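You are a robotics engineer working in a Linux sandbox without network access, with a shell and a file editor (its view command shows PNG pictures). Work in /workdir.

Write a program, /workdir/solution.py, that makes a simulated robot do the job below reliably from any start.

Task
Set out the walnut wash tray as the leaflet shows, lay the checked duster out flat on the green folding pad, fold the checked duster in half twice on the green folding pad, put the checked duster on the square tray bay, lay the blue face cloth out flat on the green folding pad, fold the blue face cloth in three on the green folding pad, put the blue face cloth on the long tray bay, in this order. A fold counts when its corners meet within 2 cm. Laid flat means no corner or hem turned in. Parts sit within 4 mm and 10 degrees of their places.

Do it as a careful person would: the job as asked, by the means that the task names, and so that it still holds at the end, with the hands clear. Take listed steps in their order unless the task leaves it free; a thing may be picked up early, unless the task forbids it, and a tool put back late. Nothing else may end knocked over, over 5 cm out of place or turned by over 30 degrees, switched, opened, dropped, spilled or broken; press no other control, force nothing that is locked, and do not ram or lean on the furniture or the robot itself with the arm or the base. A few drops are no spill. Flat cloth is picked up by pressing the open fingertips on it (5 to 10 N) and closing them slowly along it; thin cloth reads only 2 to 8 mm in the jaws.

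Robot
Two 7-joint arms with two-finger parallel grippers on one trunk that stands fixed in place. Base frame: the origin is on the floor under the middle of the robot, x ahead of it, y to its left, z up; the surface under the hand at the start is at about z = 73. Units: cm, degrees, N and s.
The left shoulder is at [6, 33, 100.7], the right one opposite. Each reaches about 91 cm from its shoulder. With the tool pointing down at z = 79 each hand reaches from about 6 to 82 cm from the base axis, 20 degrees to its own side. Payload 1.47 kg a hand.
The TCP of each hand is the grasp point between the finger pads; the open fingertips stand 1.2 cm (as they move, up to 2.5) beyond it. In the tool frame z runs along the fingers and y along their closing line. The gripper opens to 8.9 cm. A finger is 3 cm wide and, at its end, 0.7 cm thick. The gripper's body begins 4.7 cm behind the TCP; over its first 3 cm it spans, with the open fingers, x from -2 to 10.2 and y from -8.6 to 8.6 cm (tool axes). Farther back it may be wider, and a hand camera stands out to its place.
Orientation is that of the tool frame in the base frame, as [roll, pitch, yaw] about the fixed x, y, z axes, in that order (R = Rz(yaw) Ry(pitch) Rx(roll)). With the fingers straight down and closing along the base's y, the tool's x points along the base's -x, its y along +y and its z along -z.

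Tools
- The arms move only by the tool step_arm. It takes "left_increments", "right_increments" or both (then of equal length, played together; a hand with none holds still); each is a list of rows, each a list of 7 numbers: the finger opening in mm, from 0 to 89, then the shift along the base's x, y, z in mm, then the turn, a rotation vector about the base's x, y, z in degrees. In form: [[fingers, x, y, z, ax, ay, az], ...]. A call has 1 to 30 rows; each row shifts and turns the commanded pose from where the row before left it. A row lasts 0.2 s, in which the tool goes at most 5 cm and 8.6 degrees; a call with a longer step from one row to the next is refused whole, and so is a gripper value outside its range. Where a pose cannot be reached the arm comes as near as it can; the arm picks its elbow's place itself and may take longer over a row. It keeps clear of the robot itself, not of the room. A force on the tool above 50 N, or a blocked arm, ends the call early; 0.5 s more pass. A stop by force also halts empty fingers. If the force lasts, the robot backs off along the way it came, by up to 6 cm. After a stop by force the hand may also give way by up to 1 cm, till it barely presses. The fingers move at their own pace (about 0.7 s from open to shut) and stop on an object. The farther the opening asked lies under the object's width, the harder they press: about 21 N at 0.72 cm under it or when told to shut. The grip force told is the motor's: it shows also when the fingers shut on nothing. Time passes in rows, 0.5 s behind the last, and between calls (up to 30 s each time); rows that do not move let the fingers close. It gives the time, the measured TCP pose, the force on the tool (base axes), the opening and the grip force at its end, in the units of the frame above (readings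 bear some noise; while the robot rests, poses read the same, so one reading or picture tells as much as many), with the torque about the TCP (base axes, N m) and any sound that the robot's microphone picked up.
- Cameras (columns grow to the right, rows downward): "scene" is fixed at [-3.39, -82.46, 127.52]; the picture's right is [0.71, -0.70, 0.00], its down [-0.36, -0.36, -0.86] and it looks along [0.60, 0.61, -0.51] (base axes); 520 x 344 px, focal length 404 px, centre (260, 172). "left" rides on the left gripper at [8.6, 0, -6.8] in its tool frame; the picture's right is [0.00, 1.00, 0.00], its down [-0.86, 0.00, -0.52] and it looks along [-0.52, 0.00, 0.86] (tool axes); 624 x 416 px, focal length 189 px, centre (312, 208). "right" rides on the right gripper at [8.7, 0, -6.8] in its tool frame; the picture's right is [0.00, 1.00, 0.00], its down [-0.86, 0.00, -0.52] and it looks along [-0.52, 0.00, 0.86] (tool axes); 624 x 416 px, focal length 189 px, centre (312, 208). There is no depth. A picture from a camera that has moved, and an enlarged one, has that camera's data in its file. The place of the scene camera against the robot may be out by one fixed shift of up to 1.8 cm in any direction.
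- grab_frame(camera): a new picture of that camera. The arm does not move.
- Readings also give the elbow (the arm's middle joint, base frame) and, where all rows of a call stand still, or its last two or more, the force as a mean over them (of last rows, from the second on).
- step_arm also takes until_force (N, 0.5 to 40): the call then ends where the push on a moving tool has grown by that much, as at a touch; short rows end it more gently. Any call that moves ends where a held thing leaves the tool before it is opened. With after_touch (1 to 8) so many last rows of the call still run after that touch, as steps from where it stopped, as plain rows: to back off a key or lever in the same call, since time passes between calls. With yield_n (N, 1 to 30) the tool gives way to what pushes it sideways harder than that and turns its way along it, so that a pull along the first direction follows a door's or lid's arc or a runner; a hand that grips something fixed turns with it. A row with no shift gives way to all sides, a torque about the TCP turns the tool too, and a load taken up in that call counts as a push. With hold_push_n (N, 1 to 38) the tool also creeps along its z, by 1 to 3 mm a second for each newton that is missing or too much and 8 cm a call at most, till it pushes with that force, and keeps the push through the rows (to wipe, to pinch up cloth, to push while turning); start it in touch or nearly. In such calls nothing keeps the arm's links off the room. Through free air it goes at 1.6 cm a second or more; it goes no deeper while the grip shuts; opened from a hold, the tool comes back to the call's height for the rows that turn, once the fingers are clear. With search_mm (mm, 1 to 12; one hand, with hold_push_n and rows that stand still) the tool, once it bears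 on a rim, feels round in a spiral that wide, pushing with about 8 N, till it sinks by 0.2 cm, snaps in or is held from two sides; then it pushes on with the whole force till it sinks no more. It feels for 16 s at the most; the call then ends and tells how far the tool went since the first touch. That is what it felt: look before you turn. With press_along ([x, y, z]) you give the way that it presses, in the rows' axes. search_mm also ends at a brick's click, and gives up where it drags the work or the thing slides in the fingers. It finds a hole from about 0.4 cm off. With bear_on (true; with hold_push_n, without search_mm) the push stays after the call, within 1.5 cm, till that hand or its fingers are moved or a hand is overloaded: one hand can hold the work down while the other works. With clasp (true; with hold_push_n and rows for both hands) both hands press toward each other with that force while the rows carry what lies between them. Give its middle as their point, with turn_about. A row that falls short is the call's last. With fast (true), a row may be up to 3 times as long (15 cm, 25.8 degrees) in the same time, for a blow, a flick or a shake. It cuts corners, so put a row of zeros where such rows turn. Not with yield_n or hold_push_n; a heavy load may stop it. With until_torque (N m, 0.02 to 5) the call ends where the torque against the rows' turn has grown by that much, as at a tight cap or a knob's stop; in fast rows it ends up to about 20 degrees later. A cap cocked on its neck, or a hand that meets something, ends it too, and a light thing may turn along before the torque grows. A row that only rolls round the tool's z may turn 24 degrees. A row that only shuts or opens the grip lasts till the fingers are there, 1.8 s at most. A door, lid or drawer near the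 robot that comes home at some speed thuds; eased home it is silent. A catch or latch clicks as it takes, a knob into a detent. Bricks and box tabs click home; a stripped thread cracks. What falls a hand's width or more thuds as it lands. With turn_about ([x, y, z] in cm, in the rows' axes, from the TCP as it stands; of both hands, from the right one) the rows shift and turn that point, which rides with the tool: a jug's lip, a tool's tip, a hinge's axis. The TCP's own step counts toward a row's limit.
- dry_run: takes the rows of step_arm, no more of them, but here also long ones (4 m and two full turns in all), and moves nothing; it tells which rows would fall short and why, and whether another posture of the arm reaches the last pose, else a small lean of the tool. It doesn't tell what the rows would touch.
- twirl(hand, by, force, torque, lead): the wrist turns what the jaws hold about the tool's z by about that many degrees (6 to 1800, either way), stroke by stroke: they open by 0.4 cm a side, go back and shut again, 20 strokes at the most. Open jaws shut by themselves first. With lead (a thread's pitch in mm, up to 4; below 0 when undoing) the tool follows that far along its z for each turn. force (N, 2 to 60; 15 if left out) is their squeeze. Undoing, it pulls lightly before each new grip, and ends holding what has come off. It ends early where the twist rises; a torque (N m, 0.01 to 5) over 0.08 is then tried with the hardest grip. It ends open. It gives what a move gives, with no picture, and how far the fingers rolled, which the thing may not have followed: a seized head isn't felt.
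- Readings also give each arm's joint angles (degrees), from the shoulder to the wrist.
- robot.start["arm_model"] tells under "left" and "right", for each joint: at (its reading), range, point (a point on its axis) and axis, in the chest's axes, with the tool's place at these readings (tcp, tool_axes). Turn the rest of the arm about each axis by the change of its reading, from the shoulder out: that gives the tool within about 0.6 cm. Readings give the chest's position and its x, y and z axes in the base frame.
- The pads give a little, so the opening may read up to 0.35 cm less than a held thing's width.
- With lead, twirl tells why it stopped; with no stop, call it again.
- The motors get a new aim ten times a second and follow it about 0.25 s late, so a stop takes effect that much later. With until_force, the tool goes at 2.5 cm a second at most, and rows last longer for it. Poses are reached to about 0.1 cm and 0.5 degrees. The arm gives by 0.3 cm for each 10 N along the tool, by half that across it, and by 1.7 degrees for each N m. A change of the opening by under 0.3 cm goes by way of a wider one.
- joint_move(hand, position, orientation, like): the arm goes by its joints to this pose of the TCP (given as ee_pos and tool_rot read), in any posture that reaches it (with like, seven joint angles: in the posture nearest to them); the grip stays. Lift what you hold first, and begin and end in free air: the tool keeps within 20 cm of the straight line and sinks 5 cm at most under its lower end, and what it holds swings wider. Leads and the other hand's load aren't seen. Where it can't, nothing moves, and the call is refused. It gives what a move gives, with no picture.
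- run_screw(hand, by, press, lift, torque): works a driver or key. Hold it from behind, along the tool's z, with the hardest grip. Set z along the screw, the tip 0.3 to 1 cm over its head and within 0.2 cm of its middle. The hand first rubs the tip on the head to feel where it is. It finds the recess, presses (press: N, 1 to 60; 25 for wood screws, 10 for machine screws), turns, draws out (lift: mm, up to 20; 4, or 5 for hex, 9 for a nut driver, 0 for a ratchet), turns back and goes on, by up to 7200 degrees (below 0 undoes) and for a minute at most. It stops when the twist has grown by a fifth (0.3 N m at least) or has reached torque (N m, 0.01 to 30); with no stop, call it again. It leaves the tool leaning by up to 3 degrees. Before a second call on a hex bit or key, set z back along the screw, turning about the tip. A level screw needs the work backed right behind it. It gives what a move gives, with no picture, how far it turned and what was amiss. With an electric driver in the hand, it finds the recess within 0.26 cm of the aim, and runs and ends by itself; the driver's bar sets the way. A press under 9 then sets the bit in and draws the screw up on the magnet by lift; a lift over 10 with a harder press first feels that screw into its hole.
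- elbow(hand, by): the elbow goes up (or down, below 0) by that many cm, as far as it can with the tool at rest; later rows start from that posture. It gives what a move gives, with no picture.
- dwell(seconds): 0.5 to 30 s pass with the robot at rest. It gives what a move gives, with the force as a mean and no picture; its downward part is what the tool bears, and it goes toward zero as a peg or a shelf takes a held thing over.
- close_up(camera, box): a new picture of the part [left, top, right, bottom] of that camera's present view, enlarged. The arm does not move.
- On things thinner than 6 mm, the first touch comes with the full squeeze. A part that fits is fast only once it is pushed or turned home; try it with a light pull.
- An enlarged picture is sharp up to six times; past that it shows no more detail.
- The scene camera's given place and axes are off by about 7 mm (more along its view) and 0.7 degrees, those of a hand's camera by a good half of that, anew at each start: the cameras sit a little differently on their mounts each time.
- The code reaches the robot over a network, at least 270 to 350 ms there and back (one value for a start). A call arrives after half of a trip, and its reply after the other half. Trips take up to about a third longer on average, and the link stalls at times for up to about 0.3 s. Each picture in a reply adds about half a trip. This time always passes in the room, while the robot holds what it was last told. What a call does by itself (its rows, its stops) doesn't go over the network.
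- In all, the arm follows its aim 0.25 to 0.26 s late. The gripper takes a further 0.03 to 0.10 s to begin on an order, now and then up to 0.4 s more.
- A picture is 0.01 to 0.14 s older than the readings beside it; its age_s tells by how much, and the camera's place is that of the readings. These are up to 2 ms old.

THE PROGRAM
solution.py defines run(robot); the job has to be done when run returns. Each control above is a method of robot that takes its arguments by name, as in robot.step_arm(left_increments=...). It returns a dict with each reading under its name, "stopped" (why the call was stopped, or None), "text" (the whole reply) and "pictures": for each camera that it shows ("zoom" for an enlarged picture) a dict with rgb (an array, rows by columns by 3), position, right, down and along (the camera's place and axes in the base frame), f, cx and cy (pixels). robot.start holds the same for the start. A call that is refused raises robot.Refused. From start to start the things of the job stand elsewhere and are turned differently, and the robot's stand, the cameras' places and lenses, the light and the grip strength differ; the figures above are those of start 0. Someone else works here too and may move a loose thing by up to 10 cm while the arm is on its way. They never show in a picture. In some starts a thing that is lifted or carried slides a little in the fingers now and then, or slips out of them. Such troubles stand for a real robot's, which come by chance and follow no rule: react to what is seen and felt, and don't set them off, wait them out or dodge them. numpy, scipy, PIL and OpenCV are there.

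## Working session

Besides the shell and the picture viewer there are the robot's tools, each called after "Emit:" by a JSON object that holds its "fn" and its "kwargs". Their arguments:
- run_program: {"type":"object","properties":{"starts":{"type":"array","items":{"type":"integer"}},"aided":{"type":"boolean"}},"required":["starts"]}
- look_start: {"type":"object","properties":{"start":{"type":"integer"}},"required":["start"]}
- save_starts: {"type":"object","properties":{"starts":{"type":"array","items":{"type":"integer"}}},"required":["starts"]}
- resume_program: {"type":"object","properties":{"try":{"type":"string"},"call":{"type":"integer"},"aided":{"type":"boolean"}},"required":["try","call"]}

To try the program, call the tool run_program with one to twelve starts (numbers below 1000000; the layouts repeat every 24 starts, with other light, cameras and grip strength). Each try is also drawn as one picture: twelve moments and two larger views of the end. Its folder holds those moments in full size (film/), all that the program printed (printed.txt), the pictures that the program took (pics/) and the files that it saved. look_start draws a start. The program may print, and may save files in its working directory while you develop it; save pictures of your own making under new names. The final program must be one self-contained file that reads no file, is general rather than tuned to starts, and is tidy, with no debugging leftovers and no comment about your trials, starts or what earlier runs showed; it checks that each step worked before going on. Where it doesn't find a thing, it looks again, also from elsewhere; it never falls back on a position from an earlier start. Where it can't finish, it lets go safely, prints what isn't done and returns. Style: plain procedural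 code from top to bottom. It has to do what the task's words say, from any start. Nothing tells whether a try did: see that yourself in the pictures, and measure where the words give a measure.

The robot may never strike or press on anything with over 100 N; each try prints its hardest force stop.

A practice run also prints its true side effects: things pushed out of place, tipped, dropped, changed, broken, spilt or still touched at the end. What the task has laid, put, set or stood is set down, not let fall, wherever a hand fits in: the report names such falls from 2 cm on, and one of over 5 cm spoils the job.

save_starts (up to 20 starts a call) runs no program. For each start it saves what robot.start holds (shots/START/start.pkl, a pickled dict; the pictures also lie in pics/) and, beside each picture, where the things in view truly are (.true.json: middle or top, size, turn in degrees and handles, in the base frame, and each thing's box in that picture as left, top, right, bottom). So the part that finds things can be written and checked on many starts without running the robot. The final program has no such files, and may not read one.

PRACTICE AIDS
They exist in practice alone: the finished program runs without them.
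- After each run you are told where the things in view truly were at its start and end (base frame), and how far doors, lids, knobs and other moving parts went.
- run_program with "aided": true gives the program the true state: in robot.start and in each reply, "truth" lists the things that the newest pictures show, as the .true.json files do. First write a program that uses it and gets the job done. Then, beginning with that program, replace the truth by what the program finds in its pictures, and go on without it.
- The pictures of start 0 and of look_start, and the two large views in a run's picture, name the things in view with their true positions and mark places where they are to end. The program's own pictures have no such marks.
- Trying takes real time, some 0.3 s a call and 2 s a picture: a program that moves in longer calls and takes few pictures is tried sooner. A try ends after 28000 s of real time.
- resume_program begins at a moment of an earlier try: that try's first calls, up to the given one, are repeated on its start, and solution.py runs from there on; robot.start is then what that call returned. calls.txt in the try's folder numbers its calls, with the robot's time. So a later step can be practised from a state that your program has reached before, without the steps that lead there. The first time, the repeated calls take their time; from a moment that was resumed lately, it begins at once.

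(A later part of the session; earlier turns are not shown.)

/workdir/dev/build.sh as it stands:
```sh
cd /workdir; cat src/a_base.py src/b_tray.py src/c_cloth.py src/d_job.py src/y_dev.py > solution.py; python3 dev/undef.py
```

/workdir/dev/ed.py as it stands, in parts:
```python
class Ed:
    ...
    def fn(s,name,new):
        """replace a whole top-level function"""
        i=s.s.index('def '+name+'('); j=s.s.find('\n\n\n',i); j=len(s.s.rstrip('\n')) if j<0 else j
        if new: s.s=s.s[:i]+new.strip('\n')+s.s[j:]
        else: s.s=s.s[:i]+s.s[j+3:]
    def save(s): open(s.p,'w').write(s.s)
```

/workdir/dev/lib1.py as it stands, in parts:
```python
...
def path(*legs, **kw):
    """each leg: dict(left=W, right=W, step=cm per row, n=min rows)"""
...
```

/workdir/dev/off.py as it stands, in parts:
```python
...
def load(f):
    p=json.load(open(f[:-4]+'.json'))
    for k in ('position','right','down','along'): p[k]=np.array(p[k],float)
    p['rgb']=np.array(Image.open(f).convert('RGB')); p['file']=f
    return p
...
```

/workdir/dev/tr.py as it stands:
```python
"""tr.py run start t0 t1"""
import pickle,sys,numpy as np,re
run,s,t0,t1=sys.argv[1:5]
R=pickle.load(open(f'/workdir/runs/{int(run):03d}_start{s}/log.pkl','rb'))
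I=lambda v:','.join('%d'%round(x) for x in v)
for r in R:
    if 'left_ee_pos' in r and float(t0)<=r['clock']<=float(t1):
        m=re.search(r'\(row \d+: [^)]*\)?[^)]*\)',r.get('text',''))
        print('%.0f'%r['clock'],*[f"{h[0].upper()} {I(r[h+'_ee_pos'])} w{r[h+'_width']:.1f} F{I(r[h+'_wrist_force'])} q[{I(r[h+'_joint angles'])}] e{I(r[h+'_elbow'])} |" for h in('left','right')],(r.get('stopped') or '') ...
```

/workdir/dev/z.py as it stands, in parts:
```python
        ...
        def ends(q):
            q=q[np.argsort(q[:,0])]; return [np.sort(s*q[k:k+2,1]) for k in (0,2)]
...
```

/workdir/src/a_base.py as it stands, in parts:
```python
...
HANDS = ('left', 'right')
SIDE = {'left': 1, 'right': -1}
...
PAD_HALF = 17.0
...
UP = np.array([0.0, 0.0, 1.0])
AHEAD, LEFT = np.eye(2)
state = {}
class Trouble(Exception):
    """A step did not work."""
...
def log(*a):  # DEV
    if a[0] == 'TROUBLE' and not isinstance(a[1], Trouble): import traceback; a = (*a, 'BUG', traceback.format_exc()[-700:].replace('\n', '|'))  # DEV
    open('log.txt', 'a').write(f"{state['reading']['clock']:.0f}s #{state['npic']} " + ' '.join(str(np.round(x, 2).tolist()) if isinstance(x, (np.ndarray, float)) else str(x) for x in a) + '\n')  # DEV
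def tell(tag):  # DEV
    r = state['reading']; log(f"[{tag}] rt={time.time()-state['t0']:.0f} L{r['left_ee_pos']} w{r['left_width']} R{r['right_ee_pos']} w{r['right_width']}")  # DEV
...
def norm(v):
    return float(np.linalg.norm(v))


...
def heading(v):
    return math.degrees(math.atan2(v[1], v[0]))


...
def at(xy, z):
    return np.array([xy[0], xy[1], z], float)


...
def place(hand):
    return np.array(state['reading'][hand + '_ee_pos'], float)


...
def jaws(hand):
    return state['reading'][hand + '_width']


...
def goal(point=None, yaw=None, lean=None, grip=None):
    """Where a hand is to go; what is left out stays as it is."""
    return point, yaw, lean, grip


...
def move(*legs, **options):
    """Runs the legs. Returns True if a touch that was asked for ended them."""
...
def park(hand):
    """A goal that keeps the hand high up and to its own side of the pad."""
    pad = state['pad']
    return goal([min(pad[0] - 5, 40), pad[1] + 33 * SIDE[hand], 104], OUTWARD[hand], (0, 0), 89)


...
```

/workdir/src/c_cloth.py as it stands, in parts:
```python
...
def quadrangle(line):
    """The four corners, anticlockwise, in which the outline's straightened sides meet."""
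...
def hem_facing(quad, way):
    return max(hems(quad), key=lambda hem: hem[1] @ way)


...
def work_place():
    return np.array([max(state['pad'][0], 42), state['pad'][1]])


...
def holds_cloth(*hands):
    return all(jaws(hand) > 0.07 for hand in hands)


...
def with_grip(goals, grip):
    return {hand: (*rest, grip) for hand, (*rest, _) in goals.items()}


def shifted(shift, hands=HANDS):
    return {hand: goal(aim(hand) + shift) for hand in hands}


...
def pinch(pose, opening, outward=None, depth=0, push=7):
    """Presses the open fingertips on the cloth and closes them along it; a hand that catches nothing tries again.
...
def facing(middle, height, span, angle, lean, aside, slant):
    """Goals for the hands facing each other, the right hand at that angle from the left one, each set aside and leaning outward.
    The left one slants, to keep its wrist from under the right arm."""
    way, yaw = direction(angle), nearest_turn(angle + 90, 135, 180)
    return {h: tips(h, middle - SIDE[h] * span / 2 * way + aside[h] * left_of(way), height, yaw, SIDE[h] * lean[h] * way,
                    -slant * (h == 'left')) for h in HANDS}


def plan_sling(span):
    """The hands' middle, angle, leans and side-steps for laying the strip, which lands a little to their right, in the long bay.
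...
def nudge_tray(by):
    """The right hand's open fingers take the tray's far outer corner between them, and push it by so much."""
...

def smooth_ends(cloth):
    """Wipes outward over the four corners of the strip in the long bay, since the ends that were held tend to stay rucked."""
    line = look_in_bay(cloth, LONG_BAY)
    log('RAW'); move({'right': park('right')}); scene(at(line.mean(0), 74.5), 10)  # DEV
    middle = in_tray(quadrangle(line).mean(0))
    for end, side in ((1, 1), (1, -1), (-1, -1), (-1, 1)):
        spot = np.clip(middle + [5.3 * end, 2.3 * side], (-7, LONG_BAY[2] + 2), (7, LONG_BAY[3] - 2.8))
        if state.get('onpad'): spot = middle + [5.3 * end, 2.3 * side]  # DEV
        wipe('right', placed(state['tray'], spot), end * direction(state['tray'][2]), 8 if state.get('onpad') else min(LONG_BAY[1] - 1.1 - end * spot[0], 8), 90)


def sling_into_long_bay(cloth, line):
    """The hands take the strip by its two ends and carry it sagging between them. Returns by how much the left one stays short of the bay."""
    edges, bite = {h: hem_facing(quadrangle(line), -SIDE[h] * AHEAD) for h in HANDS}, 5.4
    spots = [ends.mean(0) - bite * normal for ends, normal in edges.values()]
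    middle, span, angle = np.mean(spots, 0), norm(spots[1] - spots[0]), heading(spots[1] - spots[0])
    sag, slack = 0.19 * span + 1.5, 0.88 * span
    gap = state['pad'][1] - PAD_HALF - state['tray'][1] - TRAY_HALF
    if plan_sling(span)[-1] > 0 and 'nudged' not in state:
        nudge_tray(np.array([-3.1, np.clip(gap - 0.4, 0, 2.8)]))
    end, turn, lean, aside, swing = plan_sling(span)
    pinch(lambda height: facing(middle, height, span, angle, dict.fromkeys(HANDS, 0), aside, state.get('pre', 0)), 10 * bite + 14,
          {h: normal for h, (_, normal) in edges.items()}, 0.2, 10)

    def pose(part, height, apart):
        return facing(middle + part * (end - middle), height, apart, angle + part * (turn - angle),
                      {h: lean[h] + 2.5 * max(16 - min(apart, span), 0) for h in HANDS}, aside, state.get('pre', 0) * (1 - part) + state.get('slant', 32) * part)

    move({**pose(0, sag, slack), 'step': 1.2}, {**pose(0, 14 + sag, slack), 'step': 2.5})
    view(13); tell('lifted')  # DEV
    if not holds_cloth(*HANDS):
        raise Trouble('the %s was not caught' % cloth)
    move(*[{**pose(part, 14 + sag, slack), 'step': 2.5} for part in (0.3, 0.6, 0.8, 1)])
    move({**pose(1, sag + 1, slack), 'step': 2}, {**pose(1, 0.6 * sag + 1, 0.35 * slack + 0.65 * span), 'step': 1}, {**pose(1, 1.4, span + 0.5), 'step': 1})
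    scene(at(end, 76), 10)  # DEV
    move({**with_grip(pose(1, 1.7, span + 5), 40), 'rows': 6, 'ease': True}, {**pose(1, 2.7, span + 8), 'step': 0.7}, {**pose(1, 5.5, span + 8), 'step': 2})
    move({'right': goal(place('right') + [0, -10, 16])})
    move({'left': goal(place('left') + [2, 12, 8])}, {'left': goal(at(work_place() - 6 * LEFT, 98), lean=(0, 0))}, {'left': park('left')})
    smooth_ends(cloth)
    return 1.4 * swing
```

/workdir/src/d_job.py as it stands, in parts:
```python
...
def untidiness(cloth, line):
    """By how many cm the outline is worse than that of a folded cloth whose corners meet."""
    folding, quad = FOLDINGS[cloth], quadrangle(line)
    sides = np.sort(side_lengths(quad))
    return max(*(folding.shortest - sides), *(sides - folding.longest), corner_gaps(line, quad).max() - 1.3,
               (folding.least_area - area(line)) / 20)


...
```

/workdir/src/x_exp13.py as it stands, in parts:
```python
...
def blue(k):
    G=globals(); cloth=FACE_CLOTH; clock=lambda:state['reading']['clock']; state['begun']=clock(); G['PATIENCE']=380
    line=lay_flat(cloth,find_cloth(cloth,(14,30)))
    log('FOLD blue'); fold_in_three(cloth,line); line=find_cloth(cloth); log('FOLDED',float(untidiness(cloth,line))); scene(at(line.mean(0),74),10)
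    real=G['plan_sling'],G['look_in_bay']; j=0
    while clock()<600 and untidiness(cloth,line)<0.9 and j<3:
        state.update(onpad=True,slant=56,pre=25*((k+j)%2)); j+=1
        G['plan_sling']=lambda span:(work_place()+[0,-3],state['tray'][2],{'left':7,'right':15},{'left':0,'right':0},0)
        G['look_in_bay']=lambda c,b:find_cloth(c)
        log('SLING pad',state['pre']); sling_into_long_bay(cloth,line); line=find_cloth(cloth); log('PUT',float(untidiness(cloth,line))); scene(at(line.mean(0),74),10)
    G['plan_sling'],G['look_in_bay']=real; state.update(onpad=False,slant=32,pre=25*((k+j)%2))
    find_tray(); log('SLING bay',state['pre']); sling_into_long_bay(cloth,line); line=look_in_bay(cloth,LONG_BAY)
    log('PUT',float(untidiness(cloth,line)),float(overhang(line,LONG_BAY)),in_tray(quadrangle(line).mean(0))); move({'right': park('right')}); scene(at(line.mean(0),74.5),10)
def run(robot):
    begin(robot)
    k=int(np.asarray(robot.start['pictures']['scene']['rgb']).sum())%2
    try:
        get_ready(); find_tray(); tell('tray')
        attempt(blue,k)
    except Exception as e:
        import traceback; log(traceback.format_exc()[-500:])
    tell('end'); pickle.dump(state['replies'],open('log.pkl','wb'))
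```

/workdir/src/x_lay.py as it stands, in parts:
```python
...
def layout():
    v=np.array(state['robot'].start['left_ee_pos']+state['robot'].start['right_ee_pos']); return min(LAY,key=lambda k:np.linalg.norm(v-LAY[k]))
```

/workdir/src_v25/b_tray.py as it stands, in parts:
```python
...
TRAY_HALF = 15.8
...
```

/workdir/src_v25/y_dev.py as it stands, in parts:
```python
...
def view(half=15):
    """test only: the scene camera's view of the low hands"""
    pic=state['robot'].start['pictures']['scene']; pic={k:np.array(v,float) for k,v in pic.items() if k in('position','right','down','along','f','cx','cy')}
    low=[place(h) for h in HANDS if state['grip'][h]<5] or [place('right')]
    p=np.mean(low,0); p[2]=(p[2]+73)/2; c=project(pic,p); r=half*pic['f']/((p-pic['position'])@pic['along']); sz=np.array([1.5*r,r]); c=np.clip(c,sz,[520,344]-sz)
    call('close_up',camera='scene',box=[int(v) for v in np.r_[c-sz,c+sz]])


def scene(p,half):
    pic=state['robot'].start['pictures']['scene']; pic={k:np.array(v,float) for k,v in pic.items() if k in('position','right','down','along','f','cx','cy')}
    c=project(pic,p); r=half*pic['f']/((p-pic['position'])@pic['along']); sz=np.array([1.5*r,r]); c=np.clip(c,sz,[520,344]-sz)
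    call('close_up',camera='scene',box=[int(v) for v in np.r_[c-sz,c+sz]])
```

View /workdir/dev/m.png

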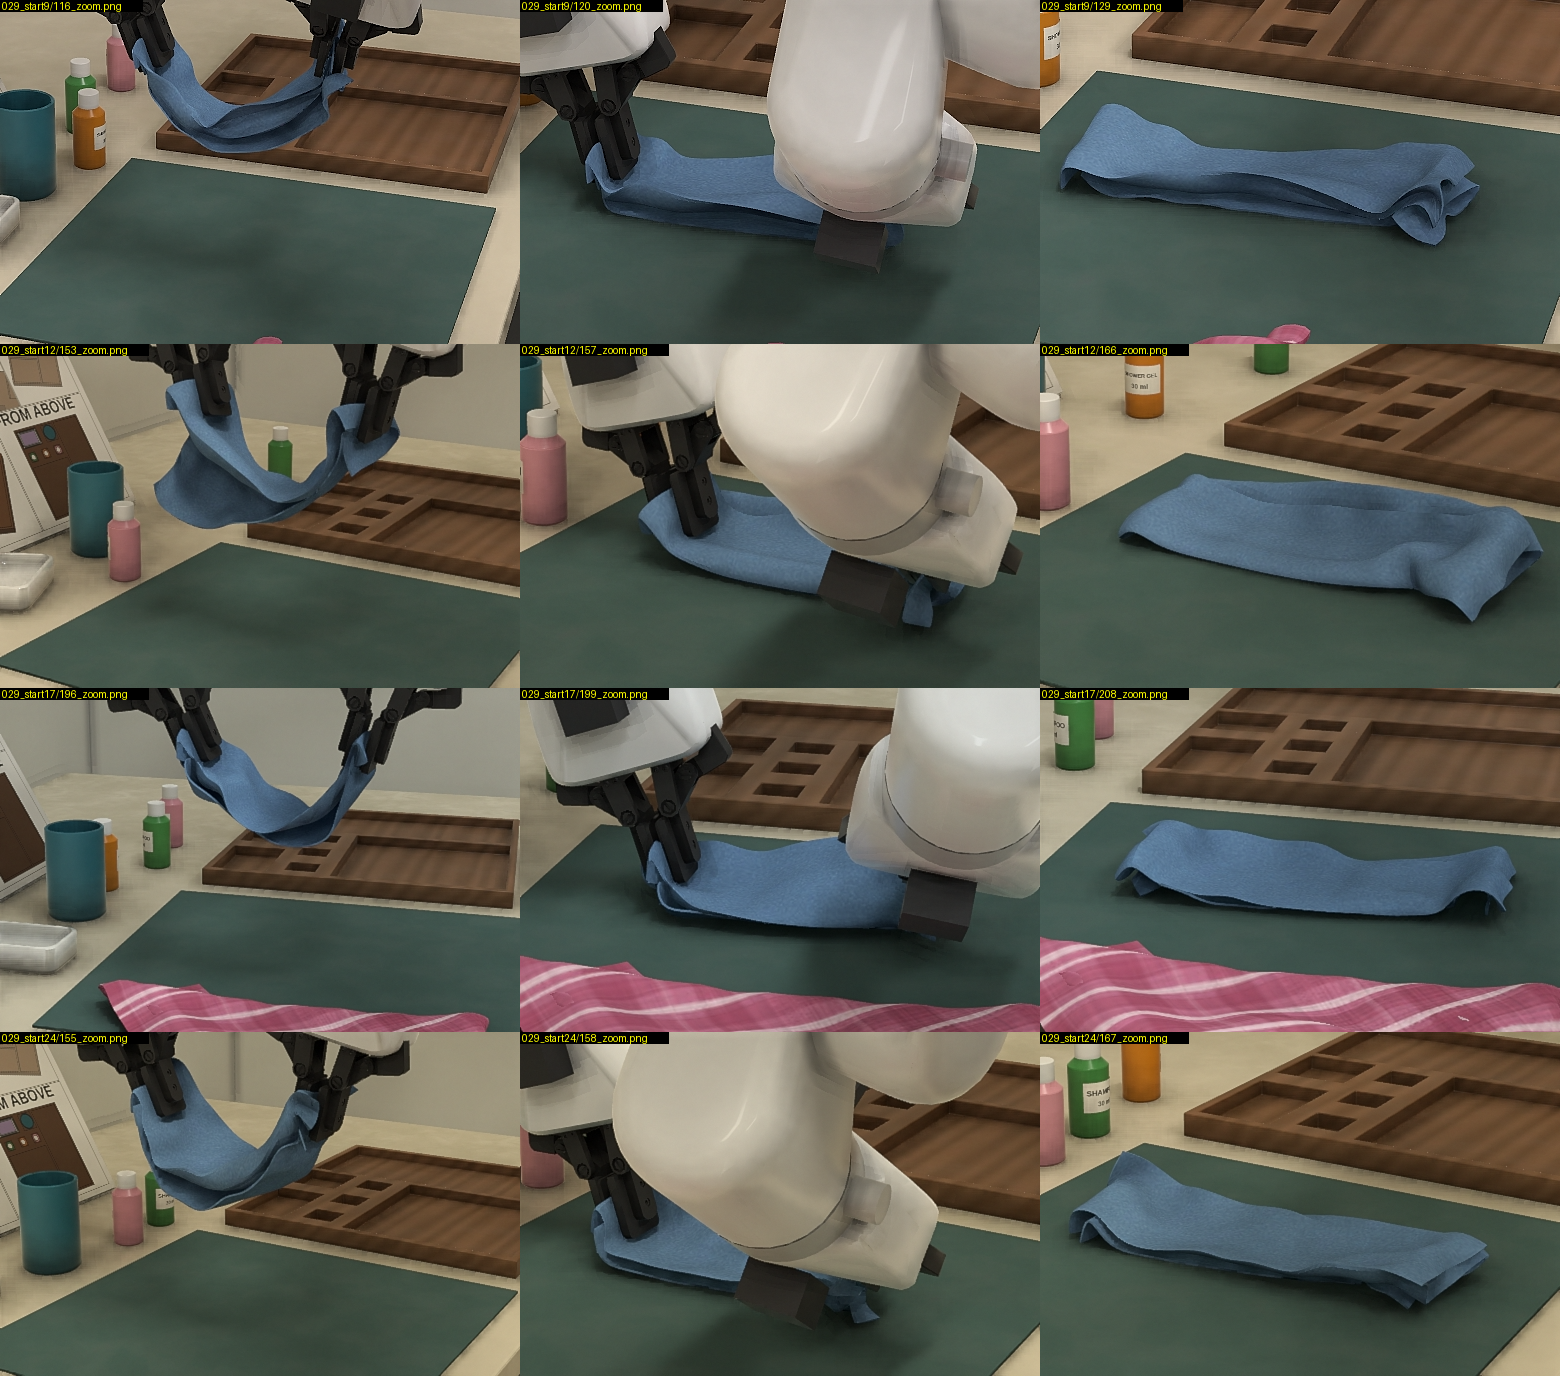

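```bash
cd /workdir && python3 dev/tr.py 29 3 427 445 | cut -c1-230; echo; python3 dev/tr.py 29 10 289 307 | cut -c1-230; echo; python3 dev/tr.py 29 7 455 486 | cut -c1-260; echo; grep -n "TROUBLE" runs/028_start501/log.txt runs/028_start499/log.txt | cut -c1-160; python3 - <<'E'
import pickle
for f in ('029_start3','029_start10','028_start501','028_start499'):
    R=[r for r in pickle.load(open(f'/workdir/runs/{f}/log.pkl','rb')) if 'left_ee_pos' in r]
    for i,r in enumerate(R):
        if r.get('stopped') and 'passed its limit' in r['stopped']:
            print(f,r['clock']); print(r['text'][:500].split('\n')[0:2])
            for q in R[i-1:i+1]: print({k:q[k] for k in q if 'ee_pos' in k or 'joint' in k or 'rot' in k})
E
```

```text
428 L 38,-6,102 w8.9 F0,0,0 q[27,-3,30,116,-18,57,66] e8,29,130 | R 40,-40,104 w8.9 F-1,1,0 q[-5,-26,-5,130,-2,76,81] e-2,-33,129 |  
432 L 31,-2,93 w6.8 F0,0,0 q[32,-7,23,130,2,55,-41] e6,31,130 | R 53,-39,104 w8.9 F0,-1,-1 q[-4,-2,-3,107,0,75,86] e10,-34,130 |  
436 L 32,-2,77 w6.8 F0,0,-1 q[33,16,20,137,-14,28,-29] e16,25,128 | R 53,-3,76 w6.8 F0,0,1 q[22,34,12,107,-9,42,132] e25,-25,122 |  
441 L 31,-2,76 w3.9 F1,-1,1 q[37,15,17,139,-20,25,-21] e15,24,128 | R 50,-3,76 w0.8 F-1,0,4 q[20,35,14,105,-4,48,129] e25,-24,122 | stopped in row 21 (left hand): the force 

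290 L 37,9,102 w8.9 F0,0,0 q[21,-29,20,139,-4,53,42] e-4,35,129 | R 40,-24,104 w8.9 F0,1,0 q[8,-25,5,129,2,76,102] e-2,-34,129 |  
295 L 31,4,93 w6.7 F0,1,0 q[41,-15,9,140,1,54,-43] e4,34,130 | R 53,-24,104 w8.9 F0,0,1 q[6,0,4,105,0,75,102] e11,-32,130 |  
299 L 31,4,77 w6.7 F0,1,0 q[40,7,9,148,-6,24,-37] e12,27,129 | R 53,4,76 w6.8 F0,0,-1 q[28,41,11,94,-8,47,134] e26,-21,119 |  
304 L 31,4,76 w6.2 F0,0,0 q[44,9,6,149,-16,20,-27] e13,26,129 | R 51,4,76 w0.7 F-1,0,2 q[27,42,13,93,-5,52,132] e26,-21,119 | stopped in row 22 (left hand): the force 

457 L 37,-2,93 w6.8 F0,-1,0 q[122,-42,-76,141,-50,35,2] e20,46,124 | R 59,-26,87 w8.9 F0,0,0 q[28,12,-19,125,3,29,84] e17,-29,128 |  
459 L 37,-2,93 w6.8 F0,0,0 q[33,-10,13,142,32,28,-57] e5,32,130 | R 59,-26,87 w8.9 F-1,0,0 q[28,12,-19,125,3,29,84] e17,-29,128 |  
463 L 37,-2,77 w6.8 F0,0,0 q[32,18,22,137,82,3,-107] e16,24,127 | R 59,0,76 w6.8 F0,0,0 q[38,46,-8,85,8,52,104] e26,-18,117 |  
469 L 40,-3,76 w0.7 F-6,1,10 q[36,24,17,127,115,0,-142] e18,22,125 | R 57,0,76 w1.1 F5,1,9 q[37,46,-7,84,10,58,103] e26,-19,118 |  
472 L 41,-3,94 w0.7 F-1,0,0 q[-17,33,85,112,124,-45,-164] e23,33,125 | R 55,-1,93 w1.1 F0,-1,-1 q[29,44,-4,58,15,98,103] e27,-21,118 |  
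475 L 40,-26,95 w0.7 F0,0,0 q[38,72,92,49,88,-74,-175] e25,12,110 | R 54,-27,94 w1.1 F0,0,0 q[18,23,-14,90,6,89,89] e22,-29,125 |  (row 11: joint 7 at its end (1 is at the shoulder)
476 L 40,-26,95 w0.7 F0,0,0 q[39,72,91,48,88,-74,-176] e24,11,110 | R 54,-29,94 w1.1 F0,1,0 q[17,22,-15,92,5,88,87] e22,-30,126 |  (row 1: joint 7 at its end (1 is at the shoulder);
478 L 39,-26,95 w0.7 F0,0,0 q[39,72,91,49,88,-74,-175] e24,12,110 | R 54,-31,94 w1.1 F0,0,1 q[16,22,-16,92,4,87,86] e21,-30,126 |  (row 1: joint 7 at its end (1 is at the shoulder);
479 L 39,-27,95 w0.7 F0,0,0 q[38,72,91,50,87,-73,-175] e25,11,110 | R 54,-32,94 w1.1 F-1,0,0 q[15,22,-16,92,4,88,85] e22,-31,126 |  (row 1: joint 7 at its end (1 is at the shoulder);
480 L 39,-27,95 w0.7 F1,0,1 q[39,72,91,49,87,-73,-175] e24,12,110 | R 54,-34,94 w1.1 F0,0,0 q[14,21,-17,93,4,88,84] e21,-31,126 |  (row 1: joint 7 at its end (1 is at the shoulder);
481 L 39,-27,95 w0.7 F1,0,1 q[39,72,91,48,87,-73,-175] e24,11,110 | R 54,-35,94 w1.1 F0,0,0 q[13,22,-18,92,4,88,82] e22,-31,126 |  (row 1: joint 7 at its end (1 is at the shoulder);
482 L 39,-27,95 w0.7 F2,-1,0 q[39,72,91,48,87,-73,-175] e24,11,110 | R 54,-37,94 w1.1 F0,1,1 q[12,22,-18,93,4,88,81] e21,-32,126 |  (row 1: joint 7 at its end (1 is at the shoulder);
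484 L 39,-27,95 w0.7 F1,-2,0 q[40,72,91,47,87,-73,-176] e24,11,110 | R 54,-38,94 w1.1 F-2,3,-1 q[11,22,-19,93,4,88,80] e22,-32,126 |  (row 1: joint 7 at its end (1 is at the shoulder);
485 L 39,-27,95 w0.7 F3,-3,0 q[40,72,91,47,87,-73,-176] e24,11,110 | R 54,-38,97 w1.1 F-2,3,-1 q[10,21,-19,88,4,93,81] e21,-32,126 |  (row 1: joint 7 at its end (1 is at the shoulder);
486 L 39,-27,96 w0.7 F3,-4,1 q[40,71,91,47,88,-73,-176] e24,11,110 | R 54,-38,99 w1.1 F-3,4,0 q[10,21,-19,86,4,95,81] e21,-32,126 |  (row 1: joint 7 at its end (1 is at the shoulder);

runs/028_start501/log.txt:150:982s #79 TROUBLE stopped in row 5 (right hand): the force on the tool passed its limit at 50 N (the readings are from after the st
runs/028_start499/log.txt:9:84s #19 TROUBLE something is in the way of the fingers
runs/028_start499/log.txt:18:143s #24 TROUBLE stopped in row 5 (right hand): the held thing left the tool; the commanded pose is now the measured one
runs/028_start499/log.txt:170:1107s #92 TROUBLE stopped in row 3 (right hand): the force on the tool passed its limit at 50 N (the readings are from after the s
029_start3 440.9
['clock: 440.9', 'left_ee_pos: [30.76, -1.82, 75.95]']
{'left_ee_pos': [31.65, -1.97, 76.58], 'left_tool_rot': [-178.4, 0.0, -93.5], 'left_joint angles': [32.9, 15.6, 20.1, 137.2, -14.0, 27.8, -28.9], 'right_ee_pos': [52.58, -2.97, 76.35], 'right_tool_rot': [178.5, -0.2, -93.6], 'right_joint angles': [21.8, 33.8, 11.7, 106.6, -8.6, 41.9, 131.8], "left joints allow a turn about the tool's z of": [180.0, -260.0], "right joints allow a turn about the tool's z of": [80.0, -340.0]}
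{'left_ee_pos': [30.76, -1.82, 75.95], 'left_tool_rot': [-175.2, 0.7, -93.2], 'left_joint angles': [37.3, 15.2, 17.0, 139.4, -20.4, 25.0, -21.2], 'right_ee_pos': [50.49, -2.58, 76.04], 'right_tool_rot': [172.0, 0.2, -93.5], 'right_joint angles': [20.2, 34.9, 14.0, 104.9, -4.2, 47.6, 128.7], "left joints allow a turn about the tool's z of": [180.0, -260.0], "right joints allow a turn about the tool's z of": [80.0, -340.0]}
029_start10 304.1
['clock: 304.1', 'left_ee_pos: [30.71, 3.93, 75.6]']
{'left_ee_pos': [30.97, 4.04, 76.63], 'left_tool_rot': [-178.5, 0.2, -91.3], 'left_joint angles': [39.9, 7.4, 9.2, 148.0, -6.1, 23.9, -36.8], 'right_ee_pos': [53.27, 3.66, 76.43], 'right_tool_rot': [178.3, 0.2, -91.4], 'right_joint angles': [28.0, 40.7, 11.4, 94.3, -8.5, 47.1, 134.0], "left joints allow a turn about the tool's z of": [140.0, -220.0], "right joints allow a turn about the tool's z of": [70.0, -340.0]}
{'left_ee_pos': [30.71, 3.93, 75.6], 'left_tool_rot': [-175.0, 1.2, -91.3], 'left_joint angles': [43.8, 9.0, 5.9, 149.0, -15.9, 20.3, -26.8], 'right_ee_pos': [51.01, 4.12, 76.14], 'right_tool_rot': [172.1, 0.2, -91.5], 'right_joint angles': [27.0, 41.8, 13.3, 92.6, -4.7, 52.5, 132.0], "left joints allow a turn about the tool's z of": [180.0, -260.0], "right joints allow a turn about the tool's z of": [70.0, -340.0]}
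028_start501 982.2
['clock: 982.2', 'left_ee_pos: [35.32, 31.75, 104.04]']
{'left_ee_pos': [35.32, 31.75, 104.03], 'left_tool_rot': [-179.9, -0.4, 89.9], 'left_joint angles': [3.3, -36.7, -0.4, 137.2, -0.7, 79.7, 93.0], 'right_ee_pos': [31.89, -11.58, 76.52], 'right_tool_rot': [179.8, 0.3, -43.2], 'right_joint angles': [11.0, 1.3, 28.3, 156.3, -0.8, 22.8, 83.2], "right joints allow a turn about the tool's z of": [90.0, -260.0]}
{'left_ee_pos': [35.32, 31.75, 104.04], 'left_tool_rot': [-179.8, -0.4, 89.9], 'left_joint angles': [3.3, -36.7, -0.4, 137.2, -0.6, 79.7, 93.0], 'right_ee_pos': [31.95, -11.52, 75.92], 'right_tool_rot': [-179.6, 0.0, -43.2], 'right_joint angles': [11.0, 2.7, 27.9, 156.7, -3.4, 20.6, 85.2], "right joints allow a turn about the tool's z of": [90.0, -300.0]}
028_start499 1106.8
['clock: 1106.8', 'left_ee_pos: [41.8, 16.76, 117.14]']
{'left_ee_pos': [41.82, 16.52, 117.21], 'left_tool_rot': [179.9, 35.5, 90.2], 'left_joint angles': [8.4, -22.1, -3.4, 113.0, 34.1, 86.0, 93.9], 'right_ee_pos': [42.03, 3.58, 121.82], 'right_tool_rot': [179.9, 34.7, -90.0], 'right_joint angles': [-19.5, -10.8, 45.7, 93.3, 39.1, 79.1, 114.3], "left joints allow a turn about the tool's z of": [350.0, -80.0], "right joints allow a turn about the tool's z of": [60.0, -290.0]}
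{'left_ee_pos': [41.8, 16.76, 117.14], 'left_tool_rot': [-179.7, 35.0, 90.3], 'left_joint angles': [8.3, -21.9, -3.5, 112.7, 33.7, 86.5, 93.9], 'right_ee_pos': [43.15, 2.81, 122.39], 'right_tool_rot': [-179.2, 35.1, -91.2], 'right_joint angles': [-20.1, -10.5, 45.1, 92.7, 38.8, 78.6, 114.6], "left joints allow a turn about the tool's z of": [350.0, -80.0], "right joints allow a turn about the tool's z of": [60.0, -290.0]}
```

```bash
cd /workdir && cat > /tmp/e3.py <<'E'
import sys; sys.path.insert(0,'/workdir/dev')
from ed import Ed
e=Ed('c_cloth.py')
e.fn('smooth_ends','')
e.fn('sling_into_long_bay','''
def sling_into_long_bay(cloth, line):
    """The hands take the strip by its two ends and carry it sagging between them. Then one holds it while the other,
    with a loosened grip, strokes off its end, which straightens it. Returns by how much the strip stays short of the bay."""
    edges, bite, pad = {h: hem_facing(quadrangle(line), -SIDE[h] * AHEAD) for h in HANDS}, 5.4, state['pad'][:2]
    room = PAD_HALF - bite - 2, PAD_HALF    # an outer finger that stood beside the pad would catch on its edge
    spots = [np.clip(ends.mean(0) - bite * normal, pad - room, pad + room) for ends, normal in edges.values()]
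    middle, span, angle = np.mean(spots, 0), norm(spots[1] - spots[0]), heading(spots[1] - spots[0])
    sag, slack = 0.19 * span + 1.5, 0.88 * span
    if plan_sling(span)[-1] > 0 and 'nudged' not in state:
        nudge_tray(np.array([-3.1, np.clip(pad[1] - PAD_HALF - state['tray'][1] - TRAY_HALF - 0.5, 0, 2.7)]))
    end, turn, lean, aside, swing = plan_sling(span)
    pinch(lambda height: facing(middle, height, span, angle, dict.fromkeys(HANDS, 0), aside, 0), 10 * bite + 14,
          {h: normal for h, (_, normal) in edges.items()}, 0.2, 10)

    def pose(part, height, apart, hands=HANDS):
        goals = facing(middle + part * (end - middle), height, apart, angle + part * (turn - angle),
                       {h: lean[h] + 2.5 * max(16 - apart, 0) - 0.5 * max(apart - 16, 0) for h in HANDS}, aside, state.get('slant', 32) * part)
        return {h: goals[h] for h in hands}

    move({**pose(0, sag, slack), 'step': 1.2}, {**pose(0, 14 + sag, slack), 'step': 2.5})
    view(13); tell('lifted')  # DEV
    if not holds_cloth(*HANDS):
        raise Trouble('the %s was not caught' % cloth)
    move(*[{**pose(part, 14 + sag, slack), 'step': 2.5} for part in (0.3, 0.6, 0.8, 1)])
    loose, high = state.get('var', (9, 2.4))  # DEV
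    move({**pose(1, sag + 1, slack), 'step': 2}, {**pose(1, 0.6 * sag + 1, 0.35 * slack + 0.65 * span), 'step': 1}, {**pose(1, high, span), 'step': 1})
    for hand in ('right', 'left'):
        move({hand: goal(grip=10 * jaws(hand) + loose), 'rows': 3}, {**pose(1, high, span + 14, [hand]), 'step': 0.5})
        scene(at(end, 76), 10)  # DEV
        move({**pose(1, 7, span + 14, [hand]), 'step': 2})
        if hand == 'right':
            move(with_grip(pose(1, 6, span, [hand]), 0), {**pose(1, 1.2, span, [hand]), 'step': 2})
            move({**shifted(0, [hand]), 'rows': 4}, hold_push_n=6)
    move(shifted(4 * UP, ['right']), shifted([0, -10, 20], ['right']))
    move({'left': goal(place('left') + [5, 12, 7])}, {'left': goal(at(work_place() - 6 * LEFT, 98), lean=(0, 0))}, {'left': park('left')})
    return 1.4 * swing
''')
e.save()
s=open('/workdir/src/x_exp13.py').read()
s=s.replace("while clock()<600 and untidiness(cloth,line)<0.9 and j<3","while clock()<520 and untidiness(cloth,line)<1.1 and j<3")
s=s.replace("pre=25*((k+j)%2)","var=VAR[(k+j)%3]").replace("state['pre']","state['var']").replace(".sum())%2",".sum())%2; k=STARTS.index(layout())%3")
s=open('/workdir/src/x_lay.py').read()+"VAR=[(3.5,2.4),(9,2.4),(16,1.9)]\nSTARTS=[0,3,17,20,6,9,12,13,4,7,10,15]\n"+s
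open('/workdir/src/x_exp14.py','w').write(s)
E
python3 /tmp/e3.py; sh dev/build.sh; python3 dev/mock.py 2>&1 | grep -i "sling\|short\|Error" | cut -c1-250; cat src/a_base.py src/b_tray.py src/c_cloth.py src/d_job.py src/y_dev.py src/x_exp14.py > solution.py; python3 dev/undef.py
```

```text
undefined set()
unused ['peek'] dups []
    short of the bay 11.1 [ -3.56622406 -60.00201702] 2.2 7.3
    short of the bay 4.2 [ 11.01774514 -56.3326663 ] 2.2 0.3999999999999999
   slingS lfar=63.6 llean=59
    short of the bay 1.5 [ 11.5 -56. ] 0.0 0.0
    short of the bay 1.5 [ 11.5 -56. ] 0.0 0.0
   slingS llean=59 lfar=63.3
    short of the bay 0.3 [  7.9 -56. ] 0.0 0.0
    short of the bay 0.3 [  7.9 -56. ] 0.0 0.0
   slingS llean=58 lfar=63.3
   slingS llean=61
undefined set()
unused ['peek'] dups ['run']
```

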